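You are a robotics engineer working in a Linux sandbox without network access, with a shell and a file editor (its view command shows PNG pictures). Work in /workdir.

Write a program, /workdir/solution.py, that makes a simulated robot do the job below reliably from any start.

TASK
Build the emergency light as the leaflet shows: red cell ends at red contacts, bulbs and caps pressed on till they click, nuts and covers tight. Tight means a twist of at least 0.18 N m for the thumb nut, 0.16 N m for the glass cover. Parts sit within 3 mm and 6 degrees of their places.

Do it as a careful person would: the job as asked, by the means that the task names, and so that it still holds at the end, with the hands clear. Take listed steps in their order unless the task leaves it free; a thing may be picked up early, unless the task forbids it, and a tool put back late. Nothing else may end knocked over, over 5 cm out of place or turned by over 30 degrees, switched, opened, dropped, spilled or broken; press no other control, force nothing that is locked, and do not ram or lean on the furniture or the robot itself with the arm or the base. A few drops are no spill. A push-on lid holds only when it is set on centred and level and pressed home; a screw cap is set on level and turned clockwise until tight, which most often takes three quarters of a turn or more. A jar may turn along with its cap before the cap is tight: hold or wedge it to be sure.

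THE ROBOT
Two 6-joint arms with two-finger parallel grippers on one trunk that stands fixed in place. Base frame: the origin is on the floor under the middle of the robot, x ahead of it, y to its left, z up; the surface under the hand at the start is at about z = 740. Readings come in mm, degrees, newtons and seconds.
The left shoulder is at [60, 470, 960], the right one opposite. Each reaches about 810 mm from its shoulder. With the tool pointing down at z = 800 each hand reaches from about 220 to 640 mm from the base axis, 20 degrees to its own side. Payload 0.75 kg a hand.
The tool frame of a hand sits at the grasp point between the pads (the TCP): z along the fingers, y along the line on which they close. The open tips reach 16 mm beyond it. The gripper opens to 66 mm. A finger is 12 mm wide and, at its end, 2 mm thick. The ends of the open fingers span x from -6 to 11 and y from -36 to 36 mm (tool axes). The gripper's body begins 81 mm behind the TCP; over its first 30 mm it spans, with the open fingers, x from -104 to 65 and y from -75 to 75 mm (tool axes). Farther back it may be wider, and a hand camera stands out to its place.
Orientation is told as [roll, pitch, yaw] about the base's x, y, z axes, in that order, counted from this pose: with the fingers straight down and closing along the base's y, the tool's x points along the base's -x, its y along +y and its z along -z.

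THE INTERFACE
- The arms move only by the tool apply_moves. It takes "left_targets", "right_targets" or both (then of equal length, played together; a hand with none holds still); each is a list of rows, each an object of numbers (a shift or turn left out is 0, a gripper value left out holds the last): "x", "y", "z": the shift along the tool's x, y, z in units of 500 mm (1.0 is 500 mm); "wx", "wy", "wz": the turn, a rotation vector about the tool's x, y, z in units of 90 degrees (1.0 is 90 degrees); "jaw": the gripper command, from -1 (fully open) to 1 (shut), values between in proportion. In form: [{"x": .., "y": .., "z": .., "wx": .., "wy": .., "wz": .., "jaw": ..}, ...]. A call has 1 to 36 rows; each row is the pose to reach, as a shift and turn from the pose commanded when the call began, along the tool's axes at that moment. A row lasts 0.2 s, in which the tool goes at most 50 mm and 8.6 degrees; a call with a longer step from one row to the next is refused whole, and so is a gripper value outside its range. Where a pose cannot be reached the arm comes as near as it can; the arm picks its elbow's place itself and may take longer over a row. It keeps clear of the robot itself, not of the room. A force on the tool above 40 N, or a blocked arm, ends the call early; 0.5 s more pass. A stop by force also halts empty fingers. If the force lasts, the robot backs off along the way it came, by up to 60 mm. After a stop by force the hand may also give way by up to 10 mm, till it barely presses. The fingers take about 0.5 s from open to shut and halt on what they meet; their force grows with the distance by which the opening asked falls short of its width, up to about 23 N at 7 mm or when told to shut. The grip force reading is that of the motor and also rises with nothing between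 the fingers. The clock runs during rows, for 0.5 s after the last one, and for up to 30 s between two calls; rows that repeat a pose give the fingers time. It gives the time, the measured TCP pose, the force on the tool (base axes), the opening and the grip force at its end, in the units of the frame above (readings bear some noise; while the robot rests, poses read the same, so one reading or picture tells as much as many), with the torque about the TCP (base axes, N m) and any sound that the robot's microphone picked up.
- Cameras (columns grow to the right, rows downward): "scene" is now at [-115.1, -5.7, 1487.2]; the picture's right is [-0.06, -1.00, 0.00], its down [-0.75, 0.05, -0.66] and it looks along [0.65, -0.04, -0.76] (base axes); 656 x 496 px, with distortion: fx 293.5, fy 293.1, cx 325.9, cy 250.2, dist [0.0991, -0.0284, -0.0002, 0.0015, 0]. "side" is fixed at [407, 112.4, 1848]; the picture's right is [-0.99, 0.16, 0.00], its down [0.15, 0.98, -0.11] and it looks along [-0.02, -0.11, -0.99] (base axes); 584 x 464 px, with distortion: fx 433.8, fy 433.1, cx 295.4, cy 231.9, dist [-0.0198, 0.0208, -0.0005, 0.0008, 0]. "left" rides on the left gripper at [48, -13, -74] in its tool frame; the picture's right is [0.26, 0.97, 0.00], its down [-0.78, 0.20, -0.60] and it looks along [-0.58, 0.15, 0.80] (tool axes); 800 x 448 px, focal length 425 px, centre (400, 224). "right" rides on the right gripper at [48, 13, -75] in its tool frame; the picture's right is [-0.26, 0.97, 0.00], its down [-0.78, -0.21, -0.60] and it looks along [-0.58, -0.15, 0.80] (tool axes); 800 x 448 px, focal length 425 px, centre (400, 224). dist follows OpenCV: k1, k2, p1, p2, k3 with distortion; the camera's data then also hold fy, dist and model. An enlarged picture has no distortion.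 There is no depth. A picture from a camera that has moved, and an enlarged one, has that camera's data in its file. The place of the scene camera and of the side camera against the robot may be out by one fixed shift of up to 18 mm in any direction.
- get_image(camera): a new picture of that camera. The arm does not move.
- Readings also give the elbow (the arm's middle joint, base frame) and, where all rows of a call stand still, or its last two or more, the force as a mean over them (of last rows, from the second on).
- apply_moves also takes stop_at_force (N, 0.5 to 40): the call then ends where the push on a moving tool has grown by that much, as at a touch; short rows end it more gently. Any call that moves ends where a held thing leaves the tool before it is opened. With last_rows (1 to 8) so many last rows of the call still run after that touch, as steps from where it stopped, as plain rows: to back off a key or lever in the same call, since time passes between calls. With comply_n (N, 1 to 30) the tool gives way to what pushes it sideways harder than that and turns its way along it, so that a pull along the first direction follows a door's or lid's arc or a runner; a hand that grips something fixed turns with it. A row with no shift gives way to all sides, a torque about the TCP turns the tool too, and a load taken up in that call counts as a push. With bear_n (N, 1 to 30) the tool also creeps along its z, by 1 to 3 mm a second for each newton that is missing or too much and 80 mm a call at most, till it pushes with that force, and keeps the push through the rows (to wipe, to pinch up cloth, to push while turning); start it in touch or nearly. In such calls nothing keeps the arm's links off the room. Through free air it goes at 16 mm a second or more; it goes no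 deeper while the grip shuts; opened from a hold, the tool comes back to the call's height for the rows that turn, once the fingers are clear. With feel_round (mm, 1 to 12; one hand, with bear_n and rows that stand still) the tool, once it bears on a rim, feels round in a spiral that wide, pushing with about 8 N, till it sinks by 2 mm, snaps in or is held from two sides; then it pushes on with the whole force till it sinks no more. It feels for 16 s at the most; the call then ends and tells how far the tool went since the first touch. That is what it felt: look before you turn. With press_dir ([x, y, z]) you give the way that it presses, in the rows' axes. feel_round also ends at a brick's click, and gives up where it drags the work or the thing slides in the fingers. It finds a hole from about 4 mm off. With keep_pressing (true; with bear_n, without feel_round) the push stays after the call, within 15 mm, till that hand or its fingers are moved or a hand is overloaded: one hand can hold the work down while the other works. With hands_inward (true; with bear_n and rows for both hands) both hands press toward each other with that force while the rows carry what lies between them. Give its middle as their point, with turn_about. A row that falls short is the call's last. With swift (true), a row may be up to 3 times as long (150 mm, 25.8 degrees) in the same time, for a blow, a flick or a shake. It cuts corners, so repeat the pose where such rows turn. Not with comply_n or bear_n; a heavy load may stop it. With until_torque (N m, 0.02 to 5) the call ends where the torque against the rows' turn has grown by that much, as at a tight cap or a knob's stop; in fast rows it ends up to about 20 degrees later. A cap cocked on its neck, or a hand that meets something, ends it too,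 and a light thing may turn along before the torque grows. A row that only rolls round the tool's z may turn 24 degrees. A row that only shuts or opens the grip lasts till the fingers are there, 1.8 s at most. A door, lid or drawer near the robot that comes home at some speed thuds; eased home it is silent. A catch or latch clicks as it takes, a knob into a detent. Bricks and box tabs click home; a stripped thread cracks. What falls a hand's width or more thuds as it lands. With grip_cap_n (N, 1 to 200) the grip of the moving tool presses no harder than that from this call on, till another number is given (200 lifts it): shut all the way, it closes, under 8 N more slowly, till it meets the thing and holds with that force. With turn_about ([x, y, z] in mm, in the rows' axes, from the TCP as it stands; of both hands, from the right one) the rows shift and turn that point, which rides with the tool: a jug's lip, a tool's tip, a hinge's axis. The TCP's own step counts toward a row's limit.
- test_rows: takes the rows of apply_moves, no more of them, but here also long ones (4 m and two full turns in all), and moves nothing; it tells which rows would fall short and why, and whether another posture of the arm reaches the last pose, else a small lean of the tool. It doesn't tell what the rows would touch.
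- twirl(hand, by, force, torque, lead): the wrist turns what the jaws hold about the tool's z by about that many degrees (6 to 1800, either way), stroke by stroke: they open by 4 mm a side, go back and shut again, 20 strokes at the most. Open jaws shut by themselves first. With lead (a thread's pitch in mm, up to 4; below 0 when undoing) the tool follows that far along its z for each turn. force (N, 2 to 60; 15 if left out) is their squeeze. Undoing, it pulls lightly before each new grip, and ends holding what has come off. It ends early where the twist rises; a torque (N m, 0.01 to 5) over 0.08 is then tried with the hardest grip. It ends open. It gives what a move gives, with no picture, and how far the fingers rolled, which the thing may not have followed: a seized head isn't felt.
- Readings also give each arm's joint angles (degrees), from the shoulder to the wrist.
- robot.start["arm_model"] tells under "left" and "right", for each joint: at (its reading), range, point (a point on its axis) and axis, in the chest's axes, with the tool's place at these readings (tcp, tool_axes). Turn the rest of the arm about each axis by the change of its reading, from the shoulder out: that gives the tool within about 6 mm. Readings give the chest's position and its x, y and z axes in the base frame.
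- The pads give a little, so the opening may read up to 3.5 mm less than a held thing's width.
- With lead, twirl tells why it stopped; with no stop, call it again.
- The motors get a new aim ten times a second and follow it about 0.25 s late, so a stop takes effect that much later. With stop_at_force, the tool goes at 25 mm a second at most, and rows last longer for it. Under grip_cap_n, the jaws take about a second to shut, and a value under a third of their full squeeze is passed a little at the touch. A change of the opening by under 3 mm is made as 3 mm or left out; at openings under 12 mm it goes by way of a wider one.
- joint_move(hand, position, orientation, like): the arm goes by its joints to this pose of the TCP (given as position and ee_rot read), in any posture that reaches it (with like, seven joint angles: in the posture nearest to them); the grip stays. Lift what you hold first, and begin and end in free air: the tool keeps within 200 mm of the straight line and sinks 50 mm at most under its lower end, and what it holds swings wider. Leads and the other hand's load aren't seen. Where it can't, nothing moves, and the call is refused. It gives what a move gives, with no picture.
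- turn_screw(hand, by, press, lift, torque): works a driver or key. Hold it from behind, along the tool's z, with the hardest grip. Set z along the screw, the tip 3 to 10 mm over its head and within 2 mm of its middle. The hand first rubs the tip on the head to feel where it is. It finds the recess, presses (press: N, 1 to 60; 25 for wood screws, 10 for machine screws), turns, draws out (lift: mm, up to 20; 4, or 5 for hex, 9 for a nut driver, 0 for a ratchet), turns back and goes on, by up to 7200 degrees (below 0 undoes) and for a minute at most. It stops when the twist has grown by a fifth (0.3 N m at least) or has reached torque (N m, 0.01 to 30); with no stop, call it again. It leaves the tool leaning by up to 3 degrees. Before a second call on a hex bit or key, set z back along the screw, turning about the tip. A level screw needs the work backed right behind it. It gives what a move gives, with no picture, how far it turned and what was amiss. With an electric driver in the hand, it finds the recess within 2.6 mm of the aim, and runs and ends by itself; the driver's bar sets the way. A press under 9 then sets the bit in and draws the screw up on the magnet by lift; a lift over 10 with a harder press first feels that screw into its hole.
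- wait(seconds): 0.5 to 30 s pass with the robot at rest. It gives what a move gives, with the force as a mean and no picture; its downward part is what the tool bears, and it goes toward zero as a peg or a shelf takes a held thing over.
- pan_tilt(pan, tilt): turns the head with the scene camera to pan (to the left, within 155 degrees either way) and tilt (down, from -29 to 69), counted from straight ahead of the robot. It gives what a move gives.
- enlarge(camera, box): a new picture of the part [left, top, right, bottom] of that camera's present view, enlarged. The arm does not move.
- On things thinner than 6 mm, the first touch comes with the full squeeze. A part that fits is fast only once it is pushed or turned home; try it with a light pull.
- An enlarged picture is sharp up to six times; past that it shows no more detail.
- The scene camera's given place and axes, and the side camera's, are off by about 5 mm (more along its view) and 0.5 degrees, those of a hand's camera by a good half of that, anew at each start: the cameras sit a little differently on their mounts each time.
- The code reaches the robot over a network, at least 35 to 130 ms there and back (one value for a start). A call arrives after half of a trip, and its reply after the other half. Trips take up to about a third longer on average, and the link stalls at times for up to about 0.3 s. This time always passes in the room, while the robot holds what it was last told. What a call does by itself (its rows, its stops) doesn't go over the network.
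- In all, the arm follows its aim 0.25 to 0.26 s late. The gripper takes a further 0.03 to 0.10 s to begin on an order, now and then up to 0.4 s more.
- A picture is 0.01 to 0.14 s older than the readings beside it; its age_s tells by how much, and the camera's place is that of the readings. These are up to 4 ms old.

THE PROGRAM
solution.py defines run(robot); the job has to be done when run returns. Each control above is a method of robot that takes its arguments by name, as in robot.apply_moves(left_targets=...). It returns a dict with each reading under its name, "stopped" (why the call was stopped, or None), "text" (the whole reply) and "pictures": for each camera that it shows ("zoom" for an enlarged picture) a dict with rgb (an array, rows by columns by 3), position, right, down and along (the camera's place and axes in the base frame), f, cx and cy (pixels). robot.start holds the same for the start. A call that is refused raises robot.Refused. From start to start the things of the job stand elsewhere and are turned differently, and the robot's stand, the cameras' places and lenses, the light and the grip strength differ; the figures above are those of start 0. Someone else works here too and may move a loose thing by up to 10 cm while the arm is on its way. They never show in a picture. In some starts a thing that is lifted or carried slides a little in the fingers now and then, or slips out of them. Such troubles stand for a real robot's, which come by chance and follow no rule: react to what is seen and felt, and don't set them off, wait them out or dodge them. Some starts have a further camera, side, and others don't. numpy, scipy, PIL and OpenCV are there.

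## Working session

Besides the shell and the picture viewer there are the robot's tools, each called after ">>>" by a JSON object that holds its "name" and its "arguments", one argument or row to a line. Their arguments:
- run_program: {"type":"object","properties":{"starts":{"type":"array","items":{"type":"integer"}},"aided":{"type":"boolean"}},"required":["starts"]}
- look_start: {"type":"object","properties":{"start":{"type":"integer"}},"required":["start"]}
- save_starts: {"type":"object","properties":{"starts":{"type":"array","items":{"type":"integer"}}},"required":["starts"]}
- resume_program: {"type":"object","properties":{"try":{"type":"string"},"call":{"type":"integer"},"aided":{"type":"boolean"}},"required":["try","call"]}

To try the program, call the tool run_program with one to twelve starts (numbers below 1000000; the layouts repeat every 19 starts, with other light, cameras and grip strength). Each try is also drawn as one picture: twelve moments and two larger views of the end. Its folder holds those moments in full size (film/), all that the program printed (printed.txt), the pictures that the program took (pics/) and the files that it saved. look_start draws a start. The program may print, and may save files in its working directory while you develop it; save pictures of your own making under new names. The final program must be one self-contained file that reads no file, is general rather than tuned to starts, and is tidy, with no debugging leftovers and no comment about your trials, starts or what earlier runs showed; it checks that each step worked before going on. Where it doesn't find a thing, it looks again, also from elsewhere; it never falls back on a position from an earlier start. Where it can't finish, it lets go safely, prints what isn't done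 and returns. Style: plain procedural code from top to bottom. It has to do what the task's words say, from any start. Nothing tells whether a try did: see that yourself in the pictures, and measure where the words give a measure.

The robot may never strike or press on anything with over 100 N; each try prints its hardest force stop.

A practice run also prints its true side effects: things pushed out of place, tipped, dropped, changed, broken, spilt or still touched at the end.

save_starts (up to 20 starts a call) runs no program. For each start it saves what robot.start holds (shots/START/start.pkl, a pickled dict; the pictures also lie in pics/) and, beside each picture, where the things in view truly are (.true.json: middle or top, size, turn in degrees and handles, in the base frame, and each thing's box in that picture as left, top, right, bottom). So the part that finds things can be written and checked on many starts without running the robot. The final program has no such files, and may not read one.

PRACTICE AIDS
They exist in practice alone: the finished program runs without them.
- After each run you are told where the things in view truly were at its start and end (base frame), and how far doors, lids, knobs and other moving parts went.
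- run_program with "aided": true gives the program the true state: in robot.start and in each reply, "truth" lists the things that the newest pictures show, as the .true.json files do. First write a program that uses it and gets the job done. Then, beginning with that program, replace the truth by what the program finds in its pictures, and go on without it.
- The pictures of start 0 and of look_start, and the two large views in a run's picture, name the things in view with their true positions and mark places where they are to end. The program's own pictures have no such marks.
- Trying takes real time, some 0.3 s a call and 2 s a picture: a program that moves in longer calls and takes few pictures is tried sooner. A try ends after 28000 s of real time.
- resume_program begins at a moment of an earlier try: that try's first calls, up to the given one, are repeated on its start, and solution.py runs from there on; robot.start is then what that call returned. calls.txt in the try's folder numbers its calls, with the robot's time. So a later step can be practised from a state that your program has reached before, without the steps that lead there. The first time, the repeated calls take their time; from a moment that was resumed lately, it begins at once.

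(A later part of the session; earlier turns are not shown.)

>>> {"name": "run_program", "arguments": {
  "starts": [122,123,130,131,132,133,134,135,136,137,138,139]
}}

```text
start 122: the program ran to its end; ended at 1380 s after 813 calls; force stops 3, the hardest at 40 N; side effects: none; picture: runs/070_start122/film.png
truly, at the start (base frame, mm): emergency light housing middle [464.0, -24.0, 770.0], turned -94.0 degrees; battery cell middle [510.0, 416.0, 749.0], turned -20.0 degrees; battery cell middle [580.0, 340.0, 749.0], turned -28.0 degrees; battery cell middle [637.0, 233.0, 749.0], turned 108.0 degrees; battery cell middle [428.0, 224.0, 754.0], turned 1.0 degrees; charger module middle [311.0, 425.0, 754.0], turned -29.0 degrees; mains terminal middle [519.0, 177.0, 749.0], turned 86.0 degrees; surge module middle [358.0, 221.0, 752.0], turned 65.0 degrees; front plate middle [265.0, 0.0, 765.0], turned -90.0 degrees; spot reflector middle [544.0, -260.0, 757.0], turned 77.0 degrees; spot reflector middle [372.0, -226.0, 757.0], turned -20.0 degrees; thumb nut middle [370.0, 154.0, 752.0], turned -72.0 degrees; spot bulb middle [298.0, -232.0, 753.0], turned -111.0 degrees; glass cover middle [458.0, -226.0, 760.0], turned -129.0 degrees; thumb nut middle [307.0, 242.0, 752.0], turned -130.0 degrees; spot bulb middle [332.0, -359.0, 753.0], turned -9.0 degrees
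truly, at the end (base frame, mm): emergency light housing middle [391.0, -122.0, 770.0], turned -98.0 degrees; battery cell middle [402.0, -36.0, 761.0], turned -8.0 degrees; battery cell middle [394.0, -101.0, 761.0], turned -8.0 degrees; battery cell middle [388.0, -134.0, 761.0], turned 172.0 degrees; charger module middle [384.0, -167.0, 766.0], turned 82.0 degrees; mains terminal middle [354.0, -200.0, 761.0], turned 82.0 degrees; surge module middle [407.0, -207.0, 764.0], turned -98.0 degrees; front plate middle [391.0, -122.0, 797.0], turned -98.0 degrees; spot reflector middle [382.0, -183.0, 805.0], turned 111.0 degrees; spot reflector middle [399.0, -60.0, 805.0], turned -28.0 degrees; thumb nut middle [409.0, 7.0, 800.0], turned -91.0 degrees; spot bulb middle [383.0, -183.0, 801.0], turned -104.0 degrees; glass cover middle [383.0, -183.0, 808.0], turned 27.0 degrees; thumb nut middle [373.0, -250.0, 800.0], turned -75.0 degrees; spot bulb middle [399.0, -60.0, 801.0], turned -116.0 degrees; glass cover middle [399.0, -60.0, 808.0], turned 31.0 degrees
The emergency light is built.

start 123: the program ran to its end; ended at 1723 s after 1025 calls; force stops 0; side effects: none; picture: runs/070_start123/film.png
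truly, at the start (base frame, mm): emergency light housing middle [514.0, 32.0, 770.0], turned -92.0 degrees; battery cell middle [641.0, 353.0, 749.0], turned 125.0 degrees; battery cell middle [527.0, 395.0, 754.0], turned -14.0 degrees; battery cell middle [517.0, 354.0, 754.0], turned -14.0 degrees; battery cell middle [610.0, 209.0, 749.0], turned -14.0 degrees; charger module middle [409.0, 339.0, 754.0], turned 36.0 degrees; mains terminal middle [613.0, 265.0, 749.0], turned -89.0 degrees; surge module middle [492.0, 220.0, 752.0], turned 156.0 degrees; front plate middle [340.0, 30.0, 765.0], turned -99.0 degrees; spot reflector middle [533.0, -351.0, 757.0], turned 9.0 degrees; spot reflector middle [717.0, -234.0, 757.0], turned -14.0 degrees; thumb nut middle [381.0, 234.0, 752.0], turned -75.0 degrees; spot bulb middle [569.0, -174.0, 753.0], turned 99.0 degrees; glass cover middle [648.0, -115.0, 760.0], turned -107.0 degrees; thumb nut middle [289.0, 276.0, 752.0], turned -70.0 degrees; spot bulb middle [450.0, -231.0, 753.0], turned -1.0 degrees
truly, at the end (base frame, mm): emergency light housing middle [483.0, 225.0, 770.0], turned -104.0 degrees; battery cell middle [480.0, 212.0, 761.0], turned 166.0 degrees; battery cell middle [505.0, 308.0, 761.0], turned -14.0 degrees; battery cell middle [496.0, 276.0, 761.0], turned 166.0 degrees; battery cell middle [489.0, 244.0, 761.0], turned -14.0 degrees; charger module middle [472.0, 180.0, 766.0], turned 76.0 degrees; mains terminal middle [438.0, 151.0, 761.0], turned 76.0 degrees; surge module middle [491.0, 138.0, 764.0], turned -104.0 degrees; front plate middle [482.0, 226.0, 797.0], turned -104.0 degrees; spot reflector middle [466.0, 166.0, 805.0], turned 75.0 degrees; spot reflector middle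 [497.0, 286.0, 805.0], turned 143.0 degrees; thumb nut middle [452.0, 99.0, 800.0], turned -107.0 degrees; spot bulb middle [467.0, 166.0, 801.0], turned 144.0 degrees; glass cover middle [467.0, 166.0, 808.0], turned 4.0 degrees; thumb nut middle [515.0, 351.0, 800.0], turned -45.0 degrees; spot bulb middle [497.0, 286.0, 801.0], turned 50.0 degrees
Trying again: something has slipped out of the right hand.
Trying again: the thumb nut is not where it was.
The emergency light is built.

start 130: the program ran to its end; ended at 1276 s after 781 calls; force stops 0; side effects: none; picture: runs/070_start130/film.png
truly, at the start (base frame, mm): emergency light housing middle [475.0, 100.0, 770.0], turned -90.0 degrees; battery cell middle [408.0, 541.0, 749.0], turned 180.0 degrees; battery cell middle [511.0, 396.0, 754.0], turned -27.0 degrees; battery cell middle [492.0, 359.0, 754.0], turned -27.0 degrees; battery cell middle [363.0, 339.0, 749.0], turned 164.0 degrees; charger module middle [377.0, 270.0, 754.0], turned 98.0 degrees; mains terminal middle [358.0, 486.0, 749.0], turned 59.0 degrees; surge module middle [584.0, 161.0, 752.0], turned -137.0 degrees; front plate middle [304.0, 91.0, 765.0], turned -89.0 degrees; spot reflector middle [263.0, -171.0, 757.0], turned -19.0 degrees; spot reflector middle [582.0, -118.0, 757.0], turned 104.0 degrees; thumb nut middle [247.0, 296.0, 752.0], turned -92.0 degrees; spot bulb middle [405.0, -119.0, 753.0], turned 11.0 degrees; glass cover middle [476.0, -176.0, 760.0], turned 22.0 degrees; thumb nut middle [264.0, 366.0, 752.0], turned -65.0 degrees; spot bulb middle [340.0, -99.0, 753.0], turned -158.0 degrees
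truly, at the end (base frame, mm): emergency light housing middle [395.0, 157.0, 770.0], turned -97.0 degrees; battery cell middle [394.0, 143.0, 761.0], turned 172.0 degrees; battery cell middle [398.0, 176.0, 761.0], turned -8.0 degrees; battery cell middle [406.0, 242.0, 761.0], turned -7.0 degrees; battery cell middle [402.0, 209.0, 761.0], turned 173.0 degrees; charger module middle [389.0, 111.0, 766.0], turned 82.0 degrees; mains terminal middle [358.0, 78.0, 761.0], turned -98.0 degrees; surge module middle [412.0, 71.0, 764.0], turned -97.0 degrees; front plate middle [394.0, 158.0, 797.0], turned -97.0 degrees; spot reflector middle [402.0, 220.0, 805.0], turned -146.0 degrees; spot reflector middle [387.0, 97.0, 805.0], turned 127.0 degrees; thumb nut middle [411.0, 286.0, 800.0], turned -148.0 degrees; spot bulb middle [386.0, 96.0, 801.0], turned 49.0 degrees; glass cover middle [402.0, 219.0, 808.0], turned -118.0 degrees; thumb nut middle [378.0, 28.0, 800.0], turned -136.0 degrees; spot bulb middle [402.0, 219.0, 801.0], turned -136.0 degrees
Trying again: the cell is not where it was.
The emergency light is built.

start 131: the program ran to its end; ended at 1486 s after 858 calls; force stops 0; side effects: none; picture: runs/070_start131/film.png
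truly, at the start (base frame, mm): emergency light housing middle [456.0, 77.0, 770.0], turned -92.0 degrees; battery cell middle [368.0, 457.0, 749.0], turned 26.0 degrees; battery cell middle [475.0, 382.0, 754.0], turned 3.0 degrees; battery cell middle [477.0, 340.0, 754.0], turned 3.0 degrees; battery cell middle [625.0, 192.0, 749.0], turned 94.0 degrees; charger module middle [413.0, 360.0, 754.0], turned 8.0 degrees; mains terminal middle [615.0, 463.0, 749.0], turned -147.0 degrees; surge module middle [361.0, 579.0, 752.0], turned 0.0 degrees; front plate middle [298.0, 156.0, 765.0], turned -90.0 degrees; spot reflector middle [474.0, -167.0, 757.0], turned -88.0 degrees; spot reflector middle [398.0, -181.0, 757.0], turned 1.0 degrees; thumb nut middle [315.0, 342.0, 752.0], turned 154.0 degrees; spot bulb middle [354.0, -47.0, 753.0], turned -75.0 degrees; glass cover middle [575.0, -15.0, 760.0], turned -59.0 degrees; thumb nut middle [256.0, 436.0, 752.0], turned 161.0 degrees; spot bulb middle [593.0, -126.0, 753.0], turned 9.0 degrees
truly, at the end (base frame, mm): emergency light housing middle [417.0, 97.0, 770.0], turned -103.0 degrees; battery cell middle [437.0, 181.0, 761.0], turned -13.0 degrees; battery cell middle [422.0, 116.0, 761.0], turned -13.0 degrees; battery cell middle [414.0, 84.0, 761.0], turned 167.0 degrees; battery cell middle [430.0, 149.0, 761.0], turned 167.0 degrees; charger module middle [407.0, 53.0, 766.0], turned 77.0 degrees; mains terminal middle [373.0, 22.0, 761.0], turned -103.0 degrees; surge module middle [426.0, 10.0, 764.0], turned 77.0 degrees; front plate middle [417.0, 98.0, 797.0], turned -103.0 degrees; spot reflector middle [403.0, 39.0, 805.0], turned -68.0 degrees; spot reflector middle [431.0, 158.0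, 805.0], turned 39.0 degrees; thumb nut middle [447.0, 224.0, 800.0], turned 127.0 degrees; spot bulb middle [402.0, 38.0, 801.0], turned -74.0 degrees; glass cover middle [431.0, 159.0, 808.0], turned -172.0 degrees; thumb nut middle [387.0, -29.0, 800.0], turned 81.0 degrees; spot bulb middle [431.0, 159.0, 801.0], turned 40.0 degrees
The emergency light is built.

start 132: the program ran to its end; ended at 1300 s after 739 calls; force stops 0; side effects: none; picture: runs/070_start132/film.png
truly, at the start (base frame, mm): emergency light housing middle [416.0, 54.0, 770.0], turned -90.0 degrees; battery cell middle [545.0, 459.0, 749.0], turned 68.0 degrees; battery cell middle [362.0, 373.0, 754.0], turned 7.0 degrees; battery cell middle [367.0, 331.0, 754.0], turned 7.0 degrees; battery cell middle [500.0, 269.0, 749.0], turned -3.0 degrees; charger module middle [418.0, 572.0, 754.0], turned -123.0 degrees; mains terminal middle [255.0, 505.0, 749.0], turned -12.0 degrees; surge module middle [572.0, 292.0, 752.0], turned -92.0 degrees; front plate middle [244.0, 114.0, 765.0], turned -87.0 degrees; spot reflector middle [531.0, 127.0, 757.0], turned -38.0 degrees; spot reflector middle [444.0, -236.0, 757.0], turned 27.0 degrees; thumb nut middle [296.0, 298.0, 752.0], turned -19.0 degrees; spot bulb middle [340.0, -135.0, 753.0], turned -73.0 degrees; glass cover middle [477.0, -156.0, 760.0], turned 109.0 degrees; thumb nut middle [220.0, 381.0, 752.0], turned -62.0 degrees; spot bulb middle [396.0, -159.0, 753.0], turned 90.0 degrees
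truly, at the end (base frame, mm): emergency light housing middle [386.0, 78.0, 770.0], turned -96.0 degrees; battery cell middle [395.0, 163.0, 761.0], turned -6.0 degrees; battery cell middle [388.0, 98.0, 761.0], turned -6.0 degrees; battery cell middle [384.0, 65.0, 761.0], turned 174.0 degrees; battery cell middle [391.0, 131.0, 761.0], turned 174.0 degrees; charger module middle [381.0, 32.0, 766.0], turned -96.0 degrees; mains terminal middle [352.0, -2.0, 761.0], turned 84.0 degrees; surge module middle [406.0, -8.0, 764.0], turned -96.0 degrees; front plate middle [386.0, 78.0, 797.0], turned -96.0 degrees; spot reflector middle [392.0, 139.0, 805.0], turned -59.0 degrees; spot reflector middle [380.0, 16.0, 805.0], turned 51.0 degrees; thumb nut middle [399.0, 207.0, 800.0], turned -39.0 degrees; spot bulb middle [379.0, 16.0, 801.0], turned -64.0 degrees; glass cover middle [379.0, 16.0, 808.0], turned -57.0 degrees; thumb nut middle [373.0, -51.0, 800.0], turned -79.0 degrees; spot bulb middle [392.0, 140.0, 801.0], turned 130.0 degrees
Trying again: the cell is not where it was.
The emergency light is built.

start 133: the program ran to its end; ended at 1465 s after 898 calls; force stops 0; side effects: none; picture: runs/070_start133/film.png
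truly, at the start (base frame, mm): emergency light housing middle [493.0, -6.0, 770.0], turned -102.0 degrees; battery cell middle [331.0, 426.0, 749.0], turned 174.0 degrees; battery cell middle [500.0, 296.0, 754.0], turned 0.0 degrees; battery cell middle [500.0, 254.0, 754.0], turned 0.0 degrees; battery cell middle [341.0, 189.0, 749.0], turned -2.0 degrees; charger module middle [246.0, 323.0, 754.0], turned -158.0 degrees; mains terminal middle [286.0, 251.0, 749.0], turned -81.0 degrees; surge module middle [566.0, 391.0, 752.0], turned 28.0 degrees; front plate middle [280.0, -9.0, 765.0], turned -88.0 degrees; spot reflector middle [345.0, -327.0, 757.0], turned -176.0 degrees; spot reflector middle [535.0, -324.0, 757.0], turned 98.0 degrees; thumb nut middle [269.0, 176.0, 752.0], turned 88.0 degrees; spot bulb middle [363.0, -193.0, 753.0], turned -20.0 degrees; glass cover middle [487.0, -219.0, 760.0], turned -73.0 degrees; thumb nut middle [325.0, 338.0, 752.0], turned 99.0 degrees; spot bulb middle [269.0, -227.0, 753.0], turned -85.0 degrees
truly, at the end (base frame, mm): emergency light housing middle [423.0, 153.0, 770.0], turned -124.0 degrees; battery cell middle [453.0, 196.0, 761.0], turned 146.0 degrees; battery cell middle [434.0, 169.0, 761.0], turned -34.0 degrees; battery cell middle [416.0, 142.0, 761.0], turned 146.0 degrees; battery cell middle [472.0, 223.0, 761.0], turned -35.0 degrees; charger module middle [397.0, 116.0, 766.0], turned -124.0 degrees; mains terminal middle [354.0, 100.0, 761.0], turned -125.0 degrees; surge module middle [399.0, 69.0, 764.0], turned 56.0 degrees; front plate middle [423.0, 153.0, 797.0], turned -124.0 degrees; spot reflector middle [457.0, 205.0, 805.0], turned -101.0 degrees; spot reflector middle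 [389.0, 101.0, 805.0], turned 110.0 degrees; thumb nut middle [349.0, 46.0, 800.0], turned -91.0 degrees; spot bulb middle [458.0, 204.0, 801.0], turned 36.0 degrees; glass cover middle [388.0, 102.0, 808.0], turned 10.0 degrees; thumb nut middle [496.0, 260.0, 800.0], turned -28.0 degrees; spot bulb middle [388.0, 102.0, 801.0], turned 92.0 degrees
Trying again: the front plate is not where it was.
Trying again: the thumb nut has turned in the fingers.
Trying again: the thumb nut has turned in the fingers.
The emergency light is built.

start 134: the program ran to its end; ended at 1501 s after 939 calls; force stops 0; side effects: none; picture: runs/070_start134/film.png
truly, at the start (base frame, mm): emergency light housing middle [478.0, 46.0, 770.0], turned -89.0 degrees; battery cell middle [683.0, 334.0, 749.0], turned -18.0 degrees; battery cell middle [564.0, 333.0, 749.0], turned -71.0 degrees; battery cell middle [483.0, 309.0, 754.0], turned 3.0 degrees; battery cell middle [607.0, 246.0, 749.0], turned -139.0 degrees; charger module middle [409.0, 254.0, 754.0], turned -24.0 degrees; mains terminal middle [330.0, 414.0, 749.0], turned -162.0 degrees; surge module middle [344.0, 474.0, 752.0], turned -78.0 degrees; front plate middle [285.0, 72.0, 765.0], turned -97.0 degrees; spot reflector middle [277.0, -319.0, 757.0], turned 168.0 degrees; spot reflector middle [494.0, -348.0, 757.0], turned -72.0 degrees; thumb nut middle [321.0, 267.0, 752.0], turned -153.0 degrees; spot bulb middle [386.0, -156.0, 753.0], turned -83.0 degrees; glass cover middle [496.0, -169.0, 760.0], turned -69.0 degrees; thumb nut middle [238.0, 348.0, 752.0], turned -166.0 degrees; spot bulb middle [422.0, -253.0, 753.0], turned -129.0 degrees
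truly, at the end (base frame, mm): emergency light housing middle [416.0, 8.0, 770.0], turned -87.0 degrees; battery cell middle [413.0, 61.0, 761.0], turned -177.0 degrees; battery cell middle [415.0, 28.0, 761.0], turned 3.0 degrees; battery cell middle [412.0, 94.0, 761.0], turned 3.0 degrees; battery cell middle [417.0, -5.0, 761.0], turned -177.0 degrees; charger module middle [419.0, -38.0, 766.0], turned -87.0 degrees; mains terminal middle [395.0, -77.0, 761.0], turned 93.0 degrees; surge module middle [449.0, -73.0, 764.0], turned 93.0 degrees; front plate middle [416.0, 9.0, 797.0], turned -87.0 degrees; spot reflector middle [413.0, 70.0, 805.0], turned -24.0 degrees; spot reflector middle [420.0, -53.0, 805.0], turned -38.0 degrees; thumb nut middle [409.0, 138.0, 800.0], turned 27.0 degrees; spot bulb middle [420.0, -53.0, 801.0], turned -81.0 degrees; glass cover middle [420.0, -53.0, 808.0], turned 138.0 degrees; thumb nut middle [423.0, -122.0, 800.0], turned 79.0 degrees; spot bulb middle [413.0, 70.0, 801.0], turned 54.0 degrees
Trying again: the cell is not where it was.
Trying again: the glass cover has turned in the fingers.
The emergency light is built.

start 135: the program ran to its end; ended at 1380 s after 824 calls; force stops 0; side effects: none; picture: runs/070_start135/film.png
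truly, at the start (base frame, mm): emergency light housing middle [456.0, 18.0, 770.0], turned -95.0 degrees; battery cell middle [540.0, 309.0, 749.0], turned -148.0 degrees; battery cell middle [449.0, 356.0, 754.0], turned -1.0 degrees; battery cell middle [448.0, 314.0, 754.0], turned -1.0 degrees; battery cell middle [558.0, 212.0, 749.0], turned 94.0 degrees; charger module middle [365.0, 413.0, 754.0], turned 173.0 degrees; mains terminal middle [350.0, 253.0, 749.0], turned 118.0 degrees; surge module middle [321.0, 354.0, 752.0], turned -98.0 degrees; front plate middle [245.0, 28.0, 765.0], turned -98.0 degrees; spot reflector middle [575.0, -169.0, 757.0], turned -129.0 degrees; spot reflector middle [281.0, -370.0, 757.0], turned 80.0 degrees; thumb nut middle [279.0, 228.0, 752.0], turned 68.0 degrees; spot bulb middle [388.0, -167.0, 753.0], turned -30.0 degrees; glass cover middle [402.0, -250.0, 760.0], turned 73.0 degrees; thumb nut middle [241.0, 357.0, 752.0], turned 114.0 degrees; spot bulb middle [286.0, -186.0, 753.0], turned -89.0 degrees
truly, at the end (base frame, mm): emergency light housing middle [388.0, 78.0, 770.0], turned -101.0 degrees; battery cell middle [399.0, 129.0, 761.0], turned 169.0 degrees; battery cell middle [392.0, 97.0, 761.0], turned -12.0 degrees; battery cell middle [405.0, 161.0, 761.0], turned -11.0 degrees; battery cell middle [386.0, 65.0, 761.0], turned 169.0 degrees; charger module middle [379.0, 32.0, 766.0], turned -101.0 degrees; mains terminal middle [346.0, 1.0, 761.0], turned 79.0 degrees; surge module middle [399.0, -10.0, 764.0], turned 79.0 degrees; front plate middle [387.0, 77.0, 797.0], turned -101.0 degrees; spot reflector middle [375.0, 16.0, 805.0], turned -110.0 degrees; spot reflector middle [400.0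, 138.0, 805.0], turned -126.0 degrees; thumb nut middle [414.0, 205.0, 800.0], turned 59.0 degrees; spot bulb middle [399.0, 138.0, 801.0], turned 64.0 degrees; glass cover middle [399.0, 138.0, 808.0], turned 116.0 degrees; thumb nut middle [363.0, -50.0, 800.0], turned 42.0 degrees; spot bulb middle [375.0, 16.0, 801.0], turned -80.0 degrees
Trying again: the glass cover has missed its thread.
The emergency light is built.

start 136: the program ran to its end; ended at 1430 s after 840 calls; force stops 0; side effects: none; picture: runs/070_start136/film.png
truly, at the start (base frame, mm): emergency light housing middle [425.0, -50.0, 770.0], turned -90.0 degrees; battery cell middle [367.0, 320.0, 749.0], turned -97.0 degrees; battery cell middle [218.0, 149.0, 749.0], turned 12.0 degrees; battery cell middle [465.0, 244.0, 754.0], turned 2.0 degrees; battery cell middle [467.0, 202.0, 754.0], turned 2.0 degrees; charger module middle [541.0, -23.0, 754.0], turned 92.0 degrees; mains terminal middle [523.0, 19.0, 749.0], turned -78.0 degrees; surge module middle [538.0, 221.0, 752.0], turned 27.0 degrees; front plate middle [273.0, -37.0, 765.0], turned -95.0 degrees; spot reflector middle [556.0, -118.0, 757.0], turned -171.0 degrees; spot reflector middle [318.0, -410.0, 757.0], turned 74.0 degrees; thumb nut middle [321.0, 152.0, 752.0], turned 75.0 degrees; spot bulb middle [369.0, -235.0, 753.0], turned -12.0 degrees; glass cover middle [529.0, -292.0, 760.0], turned -25.0 degrees; thumb nut middle [260.0, 206.0, 752.0], turned 104.0 degrees; spot bulb middle [444.0, -269.0, 753.0], turned -88.0 degrees
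truly, at the end (base frame, mm): emergency light housing middle [381.0, -34.0, 770.0], turned -91.0 degrees; battery cell middle [382.0, 18.0, 761.0], turned 179.0 degrees; battery cell middle [381.0, -47.0, 761.0], turned 179.0 degrees; battery cell middle [381.0, -14.0, 761.0], turned -1.0 degrees; battery cell middle [382.0, 52.0, 761.0], turned -1.0 degrees; charger module middle [381.0, -80.0, 766.0], turned 89.0 degrees; mains terminal middle [354.0, -117.0, 761.0], turned 89.0 degrees; surge module middle [408.0, -117.0, 764.0], turned -91.0 degrees; front plate middle [381.0, -35.0, 797.0], turned -91.0 degrees; spot reflector middle [382.0, 27.0, 805.0], turned -114.0 degrees; spot reflector middle [380.0, -97.0, 805.0], turned 118.0 degrees; thumb nut middle [382.0, 96.0, 800.0], turned -64.0 degrees; spot bulb middle [382.0, 27.0, 801.0], turned 3.0 degrees; glass cover middle [382.0, 27.0, 808.0], turned -59.0 degrees; thumb nut middle [379.0, -164.0, 800.0], turned 141.0 degrees; spot bulb middle [380.0, -97.0, 801.0], turned -63.0 degrees
Trying again: the thumb nut has turned in the fingers.
The emergency light is built.

start 137: the program ran to its end; ended at 1441 s after 866 calls; force stops 0; side effects: none; picture: runs/070_start137/film.png
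truly, at the start (base frame, mm): emergency light housing middle [484.0, 87.0, 770.0], turned -88.0 degrees; battery cell middle [427.0, 463.0, 749.0], turned -94.0 degrees; battery cell middle [490.0, 357.0, 754.0], turned 7.0 degrees; battery cell middle [496.0, 315.0, 754.0], turned 7.0 degrees; battery cell middle [414.0, 281.0, 749.0], turned -75.0 degrees; charger module middle [532.0, 511.0, 754.0], turned 62.0 degrees; mains terminal middle [272.0, 443.0, 749.0], turned 51.0 degrees; surge module middle [349.0, 407.0, 752.0], turned -66.0 degrees; front plate middle [311.0, 109.0, 765.0], turned -93.0 degrees; spot reflector middle [472.0, -110.0, 757.0], turned -166.0 degrees; spot reflector middle [255.0, -263.0, 757.0], turned -136.0 degrees; thumb nut middle [401.0, 385.0, 752.0], turned 14.0 degrees; spot bulb middle [359.0, -74.0, 753.0], turned -134.0 degrees; glass cover middle [566.0, -127.0, 760.0], turned -69.0 degrees; thumb nut middle [330.0, 317.0, 752.0], turned -95.0 degrees; spot bulb middle [383.0, -139.0, 753.0], turned -139.0 degrees
truly, at the end (base frame, mm): emergency light housing middle [434.0, 106.0, 770.0], turned -90.0 degrees; battery cell middle [434.0, 158.0, 761.0], turned -180.0 degrees; battery cell middle [435.0, 125.0, 761.0], turned 0.0 degrees; battery cell middle [435.0, 92.0, 761.0], turned 180.0 degrees; battery cell middle [435.0, 192.0, 761.0], turned 0.0 degrees; charger module middle [434.0, 59.0, 766.0], turned 90.0 degrees; mains terminal middle [408.0, 22.0, 761.0], turned -90.0 degrees; surge module middle [462.0, 22.0, 764.0], turned 90.0 degrees; front plate middle [435.0, 105.0, 797.0], turned -90.0 degrees; spot reflector middle [435.0, 44.0, 805.0], turned -152.0 degrees; spot reflector middle [436.0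, 167.0, 805.0], turned -106.0 degrees; thumb nut middle [434.0, -24.0, 800.0], turned -79.0 degrees; spot bulb middle [435.0, 167.0, 801.0], turned -121.0 degrees; glass cover middle [435.0, 43.0, 808.0], turned 38.0 degrees; thumb nut middle [434.0, 236.0, 800.0], turned 75.0 degrees; spot bulb middle [435.0, 43.0, 801.0], turned 174.0 degrees
Trying again: the fingers do not get round the surge module.
The emergency light is built.

start 138: the program ran to its end; ended at 1369 s after 798 calls; force stops 0; side effects: none; picture: runs/070_start138/film.png
truly, at the start (base frame, mm): emergency light housing middle [416.0, 4.0, 770.0], turned -90.0 degrees; battery cell middle [576.0, 342.0, 749.0], turned 63.0 degrees; battery cell middle [463.0, 289.0, 754.0], turned 9.0 degrees; battery cell middle [470.0, 248.0, 754.0], turned 9.0 degrees; battery cell middle [539.0, 232.0, 749.0], turned -73.0 degrees; charger module middle [324.0, 207.0, 754.0], turned 161.0 degrees; mains terminal middle [386.0, 259.0, 749.0], turned -8.0 degrees; surge module middle [249.0, 299.0, 752.0], turned -29.0 degrees; front plate middle [234.0, -50.0, 765.0], turned -97.0 degrees; spot reflector middle [265.0, -336.0, 757.0], turned 53.0 degrees; spot reflector middle [493.0, -322.0, 757.0], turned -40.0 degrees; thumb nut middle [324.0, 276.0, 752.0], turned -89.0 degrees; spot bulb middle [357.0, -222.0, 753.0], turned 70.0 degrees; glass cover middle [569.0, -231.0, 760.0], turned -31.0 degrees; thumb nut middle [344.0, 355.0, 752.0], turned -160.0 degrees; spot bulb middle [338.0, -297.0, 753.0], turned 144.0 degrees
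truly, at the end (base frame, mm): emergency light housing middle [339.0, 6.0, 770.0], turned -93.0 degrees; battery cell middle [338.0, -7.0, 761.0], turned 178.0 degrees; battery cell middle [340.0, 26.0, 761.0], turned -3.0 degrees; battery cell middle [344.0, 92.0, 761.0], turned -3.0 degrees; battery cell middle [342.0, 59.0, 761.0], turned 177.0 degrees; charger module middle [337.0, -40.0, 766.0], turned -93.0 degrees; mains terminal middle [309.0, -76.0, 761.0], turned -93.0 degrees; surge module middle [363.0, -78.0, 764.0], turned -93.0 degrees; front plate middle [340.0, 7.0, 797.0], turned -93.0 degrees; spot reflector middle [343.0, 69.0, 805.0], turned -70.0 degrees; spot reflector middle [338.0, -55.0, 805.0], turned -5.0 degrees; thumb nut middle [332.0, -124.0, 800.0], turned -33.0 degrees; spot bulb middle [342.0, 69.0, 801.0], turned 94.0 degrees; glass cover middle [342.0, 69.0, 808.0], turned 49.0 degrees; thumb nut middle [345.0, 136.0, 800.0], turned 102.0 degrees; spot bulb middle [337.0, -55.0, 801.0], turned 171.0 degrees
Trying again: the thumb nut has turned in the fingers.
The emergency light is built.

start 139: the program ran to its end; ended at 1431 s after 870 calls; force stops 0; side effects: none; picture: runs/070_start139/film.png
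truly, at the start (base frame, mm): emergency light housing middle [516.0, 120.0, 770.0], turned -89.0 degrees; battery cell middle [560.0, 437.0, 754.0], turned -9.0 degrees; battery cell middle [741.0, 378.0, 749.0], turned -79.0 degrees; battery cell middle [547.0, 354.0, 754.0], turned -9.0 degrees; battery cell middle [631.0, 295.0, 749.0], turned 100.0 degrees; charger module middle [423.0, 375.0, 754.0], turned 21.0 degrees; mains terminal middle [301.0, 533.0, 749.0], turned -155.0 degrees; surge module middle [552.0, 573.0, 752.0], turned -119.0 degrees; front plate middle [334.0, 134.0, 765.0], turned -86.0 degrees; spot reflector middle [545.0, -233.0, 757.0], turned 93.0 degrees; spot reflector middle [438.0, -292.0, 757.0], turned 148.0 degrees; thumb nut middle [479.0, 325.0, 752.0], turned -108.0 degrees; spot bulb middle [350.0, -53.0, 753.0], turned 176.0 degrees; glass cover middle [599.0, -128.0, 760.0], turned -175.0 degrees; thumb nut middle [365.0, 387.0, 752.0], turned -111.0 degrees; spot bulb middle [466.0, -135.0, 753.0], turned 14.0 degrees
truly, at the end (base frame, mm): emergency light housing middle [455.0, 186.0, 770.0], turned -98.0 degrees; battery cell middle [466.0, 271.0, 761.0], turned -8.0 degrees; battery cell middle [454.0, 173.0, 761.0], turned 172.0 degrees; battery cell middle [458.0, 206.0, 761.0], turned -8.0 degrees; battery cell middle [461.0, 239.0, 761.0], turned 172.0 degrees; charger module middle [448.0, 140.0, 766.0], turned 82.0 degrees; mains terminal middle [418.0, 108.0, 761.0], turned -98.0 degrees; surge module middle [471.0, 101.0, 764.0], turned -98.0 degrees; front plate middle [454.0, 186.0, 797.0], turned -98.0 degrees; spot reflector middle [462.0, 248.0, 805.0], turned 166.0 degrees; spot reflector middle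 [446.0, 125.0, 805.0], turned -163.0 degrees; thumb nut middle [437.0, 58.0, 800.0], turned 123.0 degrees; spot bulb middle [445.0, 125.0, 801.0], turned -147.0 degrees; glass cover middle [445.0, 125.0, 808.0], turned 80.0 degrees; thumb nut middle [473.0, 315.0, 800.0], turned -139.0 degrees; spot bulb middle [462.0, 248.0, 801.0], turned 65.0 degrees
The emergency light is built.
```

```bash
cd /workdir && cat dev/nt.sh && head -c 900 runs/070_start122/log.jsonl; echo; ls dev/t9*.py dev/t8*.py; grep -l click dev/t*.py
```

```text
# compact notes: sh dev/nt.sh RUNDIR [from to]
awk -v a=${2:-0} -v b=${3:-99999} '$1>=a && $1<=b' /workdir/runs/$1/notes.txt | grep -v ' sight \|in hand 0.[5-9]\|work 0.[7-9]\|route\|hover .* 0.[6-9]\|closed\|CHECK\|misfits\|survey\|stroke' | cut -d' ' -f1,3- | cut -c1-150
{"n": 1, "name": "apply_moves", "tag": "", "kw": {"left_targets": {"n": 22, "last": {"x": 0.026604930137967473, "y": 1.2709470505936586, "z": 0.20186350463239205, "wx": -0.01304419020384542, "wy": -0.011705645959510355, "wz": -0.3353010051974518}}}, "aim": {"left": [61.297060199864184, 20.989999010906683, 58.96411427306492, 0.17126805738859543, 99.65360025301858, 61.110131875752316], "right": [21.450860041606035, 0.1213516245683044, 87.23520504908817, 0.007385617569306671, 92.31939885937875, 21.224763106957692]}, "r": {"stopped": null, "text": "time: 5.0\nleft_position: [268.9, 699.7, 958.1]\nleft_ee_rot: [0.2, 0.2, 29.9]\nleft_wrist_force: [7.9, 8.6, 1.2]\nleft_torque: [-0.27, 0.19, 0.02]\nleft_finger_gap: 65.9\nleft_gripper_force: 0.1\nleft_joint angles: [-47.5, -5.5, 0.0, 116.3, -0.3, 69.4, -17.6]\nleft_elbow: [81.0, 493.0, 1264.2]\nright_position: [396.2, -338.0, 1067.2]\nright_ee_ro
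dev/t8.py
dev/t80.py
dev/t81.py
dev/t82.py
dev/t83.py
dev/t84.py
dev/t85.py
dev/t86.py
dev/t87.py
dev/t88.py
dev/t89.py
dev/t9.py
dev/t90.py
dev/t91.py
dev/t92.py
dev/t93.py
dev/t94.py
dev/t95.py
dev/t27.py
```

```bash
cd /workdir && cat dev/p8_handle.py
```

```text
# ---------------------------------------------------------------- taking and placing

# Heights of a thing's foot over its seat: where it is clear of all, where it meets its guides, and where it comes to rest.
HEIGHTS = {'cell': (48, 15.6, 0), 'surge module': (48, 4, 0), 'mains terminal': (48, 4, 0), 'charger module': (48, 4, 0),
           'front plate': (35, 16, 0), 'thumb nut': (35, 12, 6), 'green cap': (30, 6, 1), 'red cap': (30, 6, 1),
           'bulb': (40, 7, 1.5), 'reflector': (42, 10, 0), 'glass cover': (50, 10, 5)}
TIGHT = {'thumb nut': 0.18, 'glass cover': 0.16}
# How far a thing may seem to lie beside or above its seat, and how much of its edges has to show there.
LEEWAY = {'cell': (4, 4, 0.8), 'front plate': (15, 5.5, 0.6), 'reflector': (2.5, 2, 0.65)}
# Ways in which a thing may have moved in the fingers: millimetres across the camera's view, and degrees of swing.
SLIPS = [(across, 0) for across in (0, -3.5, 3.5, -7, 7)]
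SLIPS += [(across, swing) for swing in (9, -9, 18, -18, 27, -27) for across in (0, -4, 4)]


def locate(view, thing, doubt, rise):
    """Fits a thing that is at most so many millimetres beside and above its noted place; gives pose and share of edges."""
    kind, others = KINDS[thing['kind']], neighbours(thing, world['things'])
    sightline = thing['pose'][:3, 3] + 0.7 * kind['height'] * UP - view['T'][:3, 3]
    reach = doubt * view['f'] / np.linalg.norm(sightline)
    yaws = (0,) if not kind['fold'] else (-7, 0, 7, 180) if thing['kind'] == 'cell' else (-4, 0, 4)
    tries = [shift_search(view, kind['solids'], T @ kind['model'], others, reach, reach / 16) for T in turned(thing['pose'], yaws)]
    guess, fits = max(tries, key=lambda found: found[0])[1], []
    for depth in (0, -0.5, 0.5, -1, 1):
        start = shifted(guess, depth * rise * sightline / np.linalg.norm(sightline))
        T, quality, _ = fit([dict(view, plain=0.6)], kind['solids'], start, others, (8, 8, 0.4 * rise, 0.5, 0.5, 8), (12, 8, 5, 3))
        fits.append((T @ inverse(kind['model']), quality))
    return max(fits, key=lambda found: found[1] - 0.18 * abs(found[0][2, 3] - thing['pose'][2, 3]) / rise)


def held_pose(hand):
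    return tool(hand) @ arms[hand]['grip']


def holding(hand):
    """The opening of the fingers tells whether the thing is still between them."""
    return -5 < opening(hand) - arms[hand]['plan']['width'] < 3


def check_hold(hand):
    if not holding(hand):
        raise Trouble(f"the {hand} hand has no proper hold of the {arms[hand]['held']['kind']}")


def grain(view):
    """The directions of the edges in a view, whichever of their sides is the brighter."""
    smooth = cv2.GaussianBlur(view['tint'], (0, 0), 1.2)
    dx, dy = (cv2.Sobel(smooth, cv2.CV_32F, *order, scale=0.125) for order in ((1, 0), (0, 1)))
    return np.stack([(dx * dx - dy * dy).sum(2), (2 * dx * dy).sum(2)], -1) / ((dx * dx + dy * dy).sum(2, keepdims=True) + 0.001)


def imprint(view, thing):
    """The grain of a held thing alone, without a border of 12 pixels."""
    own, fingers = np.zeros((2,) + view['rgb'].shape[:2], np.uint8)
    cv2.fillConvexPoly(own, cv2.convexHull(project(view, rim_points(thing)).astype(np.int32)), 1)
    for hull in view['blind']:
        cv2.fillConvexPoly(fingers, hull.astype(np.int32), 1)
    return (grain(view) * (cv2.dilate(own, np.ones((7, 7))) > cv2.dilate(fingers, np.ones((9, 9))))[..., None])[12:-12, 12:-12]


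def resemblance(view, earlier):
    """How well a view repeats an earlier imprint, and how many pixels from where it was."""
    if earlier is None:
        return 0.0, 0
    match = cv2.matchTemplate(grain(view), earlier, cv2.TM_CCORR) / max(np.sum(earlier ** 2), 50)
    return match.max(), np.abs(np.array(np.unravel_index(match.argmax(), match.shape)) - 12).max()


def check_grip(hand, view):
    """Fits the held thing to the hand's view, and notes how it sits in the fingers; it may have slid or swung in them.

    Gives the share of its edges that were found.
    """
    check_hold(hand)
    arm, thing, fits = arms[hand], arms[hand]['held'], []
    thing['pose'], model = held_pose(hand), KINDS[thing['kind']]['model']
    likeness, offset = resemblance(view, arm['imprint'])
    if likeness > 0.7 and offset < 2:
        return likeness
    near = dict(view, T=camera_mount(hand), plain=0.6)
    others = [(solids, inverse(tool(hand)) @ T) for solids, T in neighbours(thing, world['things'])]
    large = reach_of(thing) > 100
    spread, reaches = ((3, 2, 3, 3, 5, 3), (30, 20, 12, 8, 5, 3)) if large else ((3, 1.5, 3, 1.5, 2.5, 1.5), (12, 8, 5, 3))
    narrow = likeness > 0.7 or thing['kind'].endswith('cap') and overlap(thing, support())
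    for across, swing in SLIPS[:1] if narrow else SLIPS:
        for depth in (0,) if narrow else (0, -4, 4, 8):
            moved = frame(turn(y=swing), PAD + turn(y=-30) @ (across, 0, depth)) @ frame(p=-PAD)
            T, quality, _ = fit([near], body(thing)[0], moved @ arm['grip'] @ model, others, spread, reaches, spacing=3.0)
            change = gap_between(frame(p=-PAD) @ T @ inverse(arm['grip'] @ model) @ frame(p=PAD), np.eye(4))
            fits.append((quality - 0.02 * np.linalg.norm(change[:3]) - 0.004 * np.linalg.norm(change[3:]), quality, T @ inverse(model)))
        score, quality, grip = max(fits, key=lambda found: found[0])
        if score > 0.78 - 0.003 * len(fits):
            break
    note('in hand', quality, gap_between(grip, arm['grip']), opening(hand), len(fits), likeness, offset)
    if quality > 0.55:
        arm['grip'] = grip
    thing['pose'] = held_pose(hand)
    arm['imprint'] = imprint(view, thing) if quality > 0.65 else None
    return quality


def swing_of(hand):
    """By how many degrees the held thing has turned in the fingers."""
    return np.linalg.norm(turn_of(arms[hand]['grip'][:3, :3] @ arms[hand]['plan']['grip'][:3, :3]))


def check_work(hand, view):
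    """Fits the housing, or the plate once it covers the housing, to a hand's view. It may have turned under the hand."""
    base = support()
    prior = levelled(base['pose'], TABLE_Z + base['seat'][2, 3])
    pose, quality = refit([view], base, world['things'], (6, 6, 2, 0.6, 0.6, 3), (16, 10, 6, 3), prior=prior)
    if quality < 0.6:
        pose, quality = max((pose, quality), find_work(view, tool(hand)[:3, 3], range(-20, 21, 4), 50), key=lambda found: found[1])
    note('work', quality, gap_between(pose, base['pose']))
    if quality < 0.45:
        raise Trouble('the housing is not where it was')
    move_work(pose)


def look_at_work(hand):
    """One picture tells both where the housing is and how the thing sits in the fingers."""
    view = hand_view(hand)
    check_grip(hand, view)
    if swing_of(hand) > (7 if arms[hand]['held']['kind'] in PITCH else 20):
        raise Trouble(f"the {arms[hand]['held']['kind']} has turned in the fingers")
    if arms[hand]['held']['kind'] != 'front plate':
        check_work(hand, view)


def rise(hand, height=LIFT):
    slide(hand, within_reach(hand, shifted(tool(hand), height * UP)))


def feel_ground(hand, T, z):
    """Lowers the open fingers past a pose, the farther the softer the arm is; gives how far above the height z they land."""
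    give = levers(hand, joints(hand))[2] @ lead(hand, joints(hand), (0, 0, 0), UP)
    slide(hand, shifted(T, -min(5.5 + 2.5 * give, 8.5) * UP), stride=5, free=False)
    above = carry(tool(hand), finger_skin(opening(hand)))[:, 2].min() - z
    note('ground', above, np.array(world['reading'][hand + '_wrist_force']))
    relax(hand)
    if above > 4.5:
        raise Trouble(f'something keeps the {hand} hand from getting down')
    return above


def take(plan, T):
    """Lowers the open fingers round a thing and closes them on it."""
    hand, thing, name = plan['hand'], plan['thing'], plan['thing']['kind']
    above = shifted(T, (KINDS[name]['height'] - GRIP_HEIGHT[name] + 12) * UP)
    slide(hand, above, plan['gap'])
    settle(hand, above, 2.0, 2)
    if name.endswith('cap') and slant(thing['pose']) < 9:
        T = shifted(T, feel_ground(hand, T, thing['pose'][2, 3]) * UP)
    slide(hand, T)
    if tool(hand)[2, 3] < T[2, 3] + 5:
        settle(hand, T, 1.8, 2)
    miss = gap_between(tool(hand), T)
    if np.linalg.norm(miss[:3]) > 5:
        raise Trouble(f'the fingers do not get round the {name}')
    set_jaws(hand, 0)
    note('closed', opening(hand), plan['width'], miss, world['reading'][hand + '_gripper_force'])
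    grip = frame(p=(inverse(tool(hand)) @ T)[:3, 3] * (1, 0, 1)) @ inverse(plan['grip'])
    arms[hand].update(held=thing, grip=grip, plan=plan, imprint=None, origin=levelled(tool(hand) @ grip, thing['pose'][2, 3]))
    check_hold(hand)


def hover(hand, T, name, gap):
    """Brings a hand over the pose that it is to take up, and gives its view."""
    make_way(hand)
    go(hand, hover_over(T, name), gap)
    return hand_view(hand)


def grasp(plan):
    """Looks at a thing from close by and closes the fingers on it. Gives False if it lies so that a new plan is due."""
    thing, name, noted = plan['thing'], plan['thing']['kind'], plan['thing']['pose']
    view = hover(plan['hand'], plan['pick'], name, min(plan['gap'] + 20, 66))
    if 'seat' in thing:
        check_work(plan['hand'], view)
    else:
        raised = thing.get('astray') or name in ('cell', 'front plate', 'glass cover')
        pose, quality = locate(view, thing, 18, 10 if raised and not thing.get('examined') else 4)
        note('hover', name, quality, gap_between(pose, noted))
        if quality < (0.68 if name in TOPPLING and not thing.get('examined') else 0.5):
            forget(thing)
            raise Trouble(f'the {name} is not where it was')
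        thing['pose'] = levelled(pose)
        if name == 'glass cover' and end_for_end([view], thing):
            return False
        if name in POCKETS and slant(pose) < 9 and marks_on([view], thing) < 0.13:
            look_closer(thing)
            return False
    change = gap_between(thing['pose'], noted)
    if np.linalg.norm(change[:2]) > 9 or abs(change[5]) > 15:
        return False
    take(plan, thing['pose'] @ inverse(noted) @ plan['pick'])
    return True


def lift_off(hand):
    """Lifts the held thing; one that lies under the edge of the robot's platform is drawn out first."""
    arm = arms[hand]
    outward = np.array([overhang(arm['held']), 0, 0])
    if outward.any():
        rise(hand, 10)
        slide(hand, shifted(tool(hand), outward))
        arm['origin'] = shifted(arm['origin'], outward)
    rise(hand)
    askew = check_grip(hand, hand_view(hand)) < 0.4 or swing_of(hand) > (7 if arm['held']['kind'] in PITCH else 12)
    if askew and 'relay' not in arm['plan']:
        raise Trouble(f"the {arm['held']['kind']} has turned in the fingers")


def release(hand):
    """Opens the fingers a little and lifts them off the thing."""
    arm = arms[hand]
    thing, arm['held'] = arm['held'], None
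    thing['pose'] = tool(hand) @ arm['grip']
    relax(hand)
    set_jaws(hand, min(max(arm['plan']['width'], opening(hand)) + 7, 66))
    rise(hand, max(rim_points(thing)[:, 2].max() - carry(tool(hand), PAD)[2], 0) + 30)


def carry_to(hand, pose, **options):
    slide(hand, pose @ inverse(arms[hand]['grip']), **options)


def set_down(hand, pose):
    """Sets the held thing down on the table, or where it came from."""
    thing = arms[hand]['held']
    go(hand, within_reach(hand, shifted(pose, 35 * UP) @ inverse(arms[hand]['grip'])))
    check_grip(hand, hand_view(hand))
    carry_to(hand, shifted(pose, 7 * UP))
    carry_to(hand, shifted(pose, -1.5 * UP), stride=5, free=False)
    note('down', gap_between(held_pose(hand), pose))
    release(hand)
    thing['pose'] = levelled(thing['pose'], pose[2, 3])


def seated(hand, seat):
    """Whether the held thing is down in its seat.

    A cell that lies deep in the fingers has to drop the last bit. A module, whose height is gauged afterwards, gets more
    benefit of the doubt with each try.
    """
    thing, name = arms[hand]['held'], arms[hand]['held']['kind']
    miss = gap_between(held_pose(hand), seat_pose(seat, HEIGHTS[name][2]))
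    tips = carry(inverse(arms[hand]['grip']), FINGER_SKIN)[:, 2].min()
    slack = max(2.5 - tips, 0) if name == 'cell' else 0.3 * min(thing['tries'], 4) if name in POCKETS else 0
    return miss[2] < 2.2 + slack and np.linalg.norm(miss[:2]) < 5


def press_home(hand, clicks):
    """Presses the held cap or bulb down, harder each time, till there is one more click than so many; tells whether it came."""
    q, start = joints(hand), tool(hand)
    for force in (7, 12, 17, 22)[:4 if arms[hand]['held']['kind'] == 'bulb' else 3]:
        if world['clicks'] == clicks and np.linalg.norm(gap_between(tool(hand), start)[:3]) < 5:
            bear_down(hand, q, arms[hand]['grip'][:3, 3], force)
            note('press', force, gap_between(tool(hand), start)[:3], np.array(world['reading'][hand + '_wrist_force']), world['clicks'] > clicks)
    return world['clicks'] > clicks


def set_in(hand, seat):
    """Lowers the held thing into its seat. If it stops on an edge, it is lifted and aimed anew, a little farther aside each time.

    A thing that cannot slip off a narrow peg also feels its way.
    """
    thing, name, clicks = arms[hand]['held'], arms[hand]['held']['kind'], world['clicks']
    clear, entry, rest = HEIGHTS[name]
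    go(hand, seat_pose(seat, clear) @ inverse(arms[hand]['grip']))
    look_at_work(hand)
    settle(hand, seat_pose(seat, clear - 5) @ inverse(arms[hand]['grip']), 4.0, 1)
    carry_to(hand, seat_pose(seat, entry + 5))
    inward = (SHOULDER[hand] - seat_pose(seat)[:3, 3]) @ seat_pose(seat)[:3, :3] * (1, 1, 0)
    for attempt in range(12):
        look_at_work(hand)
        tries = thing['tries'] = thing.get('tries', -1) + 1
        aside = 0.7 * (tries % 12) ** 0.5 * turn(z=137.5 * (tries - 1))
        aim = shifted(seat, (0.5 * np.eye(3) + aside) @ inward / np.linalg.norm(inward))
        settle(hand, seat_pose(aim, entry + 3) @ inverse(arms[hand]['grip']), 1.7 if attempt == 0 else 1.0, 2)
        before = gap_between(held_pose(hand), seat_pose(seat))  # dev
        carry_to(hand, seat_pose(aim, rest - 2.5), stride=5, free=False)
        note('in', attempt, before, gap_between(held_pose(hand), seat_pose(seat)), np.array(world['reading'][hand + '_wrist_force']))
        if attempt % 3 == 2 and reach_of(thing) > 14 and not seated(hand, seat):
            play(hand, [arms[hand]['aim']] * 3, bear_n=6, feel_round=4, press_dir=(-tool(hand)[2, :3]).tolist())
            note('felt', gap_between(held_pose(hand), seat_pose(seat)))
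        if name in CLICKING and world['clicks'] > clicks:
            return
        if seated(hand, seat) and (name not in CLICKING or press_home(hand, clicks)):
            return
        relax(hand)
        carry_to(hand, seat_pose(seat, max(entry, gap_between(held_pose(hand), seat_pose(seat))[2]) + 5))
    raise Trouble(f'the {name} does not go into its place')


def twist(hand):
    """The clockwise torque that the wrist keeps up, from three readings."""
    readings = [world['reading']] + [ask('wait', seconds=0.5) for _ in range(2)]
    return np.mean([reading[hand + '_torque'][2] for reading in readings])


def roll_left(hand):
    return 160 + SIDE[hand] * arms[hand]['aim'][5]


def grip_anew(hand, thing, back):
    """Opens the fingers, rolls them back and closes them again on the axis of a nut or cover."""
    set_jaws(hand, min(arms[hand]['plan']['width'] + 12, 66))
    roll(hand, -back, 23)
    check_work(hand, hand_view(hand))
    pose = seat_pose(thing['seat'], thing['thread'])
    settle(hand, level(*pose[:3, 3], heading(held_pose(hand))) @ inverse(arms[hand]['grip']), 2.0, 2)
    set_jaws(hand, 0)
    check_hold(hand)


def tighten(hand, wanted):
    """Turns on by small steps till the wrist keeps up that torque; gives the most that it was.

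    The fingers may slip over a facet of the grip before they find their best hold on the next one.
    """
    twists = [0.0]
    while twists[-1] < wanted and len(twists) < 13 and roll_left(hand) > 0 and opening(hand) > arms[hand]['plan']['width'] - 2.5:
        roll(hand, 5 if twists[-1] < 0.15 else 3, 5)
        twists.append(twist(hand))
    note('twists', np.array(twists) * 100, opening(hand))
    return max(twists)


def spin(hand, thing):
    """One stroke down the thread, slow near its end. It stops where the twist grows: at the end, or at a jam, which is undone."""
    before, pitch = joints(hand)[5], PITCH[thing['kind']]
    by, step = (roll_left(hand), 18) if thing['thread'] > pitch + 0.5 else (min(roll_left(hand), 210), 6)
    reply = roll(hand, by, step, pitch * by / 360, until_torque=0.1)
    stiff = reply['stopped'] or reply[hand + '_torque'][2] > (0.13 if thing['thread'] > 1 else 0.1)
    thing['thread'] = max(thing['thread'] - pitch * abs(joints(hand)[5] - before) / 360, 0)
    note('stroke', joints(hand)[5], thing['thread'], gap_between(held_pose(hand), seat_pose(thing['seat']))[:5], world['reading'][hand + '_torque'][2], bool(stiff))
    check_hold(hand)
    if gap_between(held_pose(hand), seat_pose(thing['seat']))[2] > HEIGHTS[thing['kind']][2] + 4.8:
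        del thing['seat']
        raise Trouble(f"the {thing['kind']} has missed its thread")
    thing['snug'] = bool(stiff) and thing['thread'] < 1.8
    if stiff:
        relax(hand)
    if stiff and not thing['snug']:
        back = min(320 - roll_left(hand), 180)
        roll(hand, -back, 18)
        thing['thread'] += pitch * back / 360


def screw_on(hand, thing):
    """Turns the held nut or cover down its thread stroke by stroke, till the wrist's torque shows that it is tight."""
    name = thing['kind']
    relax(hand)
    for stroke in range(int(1.2 * HEIGHTS[name][2] / PITCH[name]) + 10):
        if thing['snug']:
            grip_anew(hand, thing, max(130 - roll_left(hand), 10))
            most = tighten(hand, TIGHT[name] + 0.1)
            thing.update(fast=most > TIGHT[name] + 0.06, snug=most > 0.13)
            if thing['fast']:
                return
        else:
            if stroke:
                grip_anew(hand, thing, 320 - roll_left(hand))
            spin(hand, thing)
    raise Trouble(f'the {name} does not get tight')


def unseat(thing, pose, why):
    """Notes that a thing has missed its seat, so that it is taken up again."""
    del thing['seat']
    thing.update(pose=levelled(pose), astray=True, relayed=False)
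    raise Trouble(f"the {thing['kind']} {why}")


def gauge(thing):
    """Sets the fingertips on the top of a thing in its seat; gives by how much the top stands too high."""
    hand, T = plan_touch(thing, 14)
    on_thing = inverse(thing['pose']) @ T
    check_work(hand, hover(hand, T, thing['kind'], 50))
    T = thing['pose'] @ on_thing
    slide(hand, shifted(T, 14 * UP), 14)
    slide(hand, shifted(T, 7 * UP))
    settle(hand, shifted(T, 6 * UP), 1.3, 3)
    slide(hand, shifted(T, -2.5 * UP), stride=4, free=False)
    note('touch', hand, np.degrees(np.arccos(-T[2, 2])), gap_between(tool(hand), T), np.array(world['reading'][hand + '_wrist_force']))
    height = tool(hand)[2, 3] - T[2, 3]
    rise(hand, 30)
    return height


def check_seat(hand, thing, view):
    """Looks whether a thing sits in its place; if it doesn't, gives the pose in which it seems to lie."""
    if thing is not support():
        check_work(hand, view)
    pose, quality = locate(view, thing, 6, 10)
    miss, (beside, above, share) = gap_between(pose, thing['pose']), LEEWAY[thing['kind']]
    note('seen', thing['kind'], quality, miss)
    thing['sure'] = quality > share and np.linalg.norm(miss[:2]) < beside and miss[2] < above and np.linalg.norm(miss[3:]) < 4
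    return pose


def shift_work(plan):
    """Slides the housing over the table."""
    hand = plan['hand']
    if grasp(plan):
        tow(hand, shifted(tool(hand), (plan['goal'] - held_pose(hand))[:3, 3] * (1, 1, 0)))
        note('towed', gap_between(held_pose(hand), plan['goal']))
        release(hand)
        move_work(levelled(support()['pose'], TABLE_Z + support()['seat'][2, 3]))
        check_work(hand, hand_view(hand))
```

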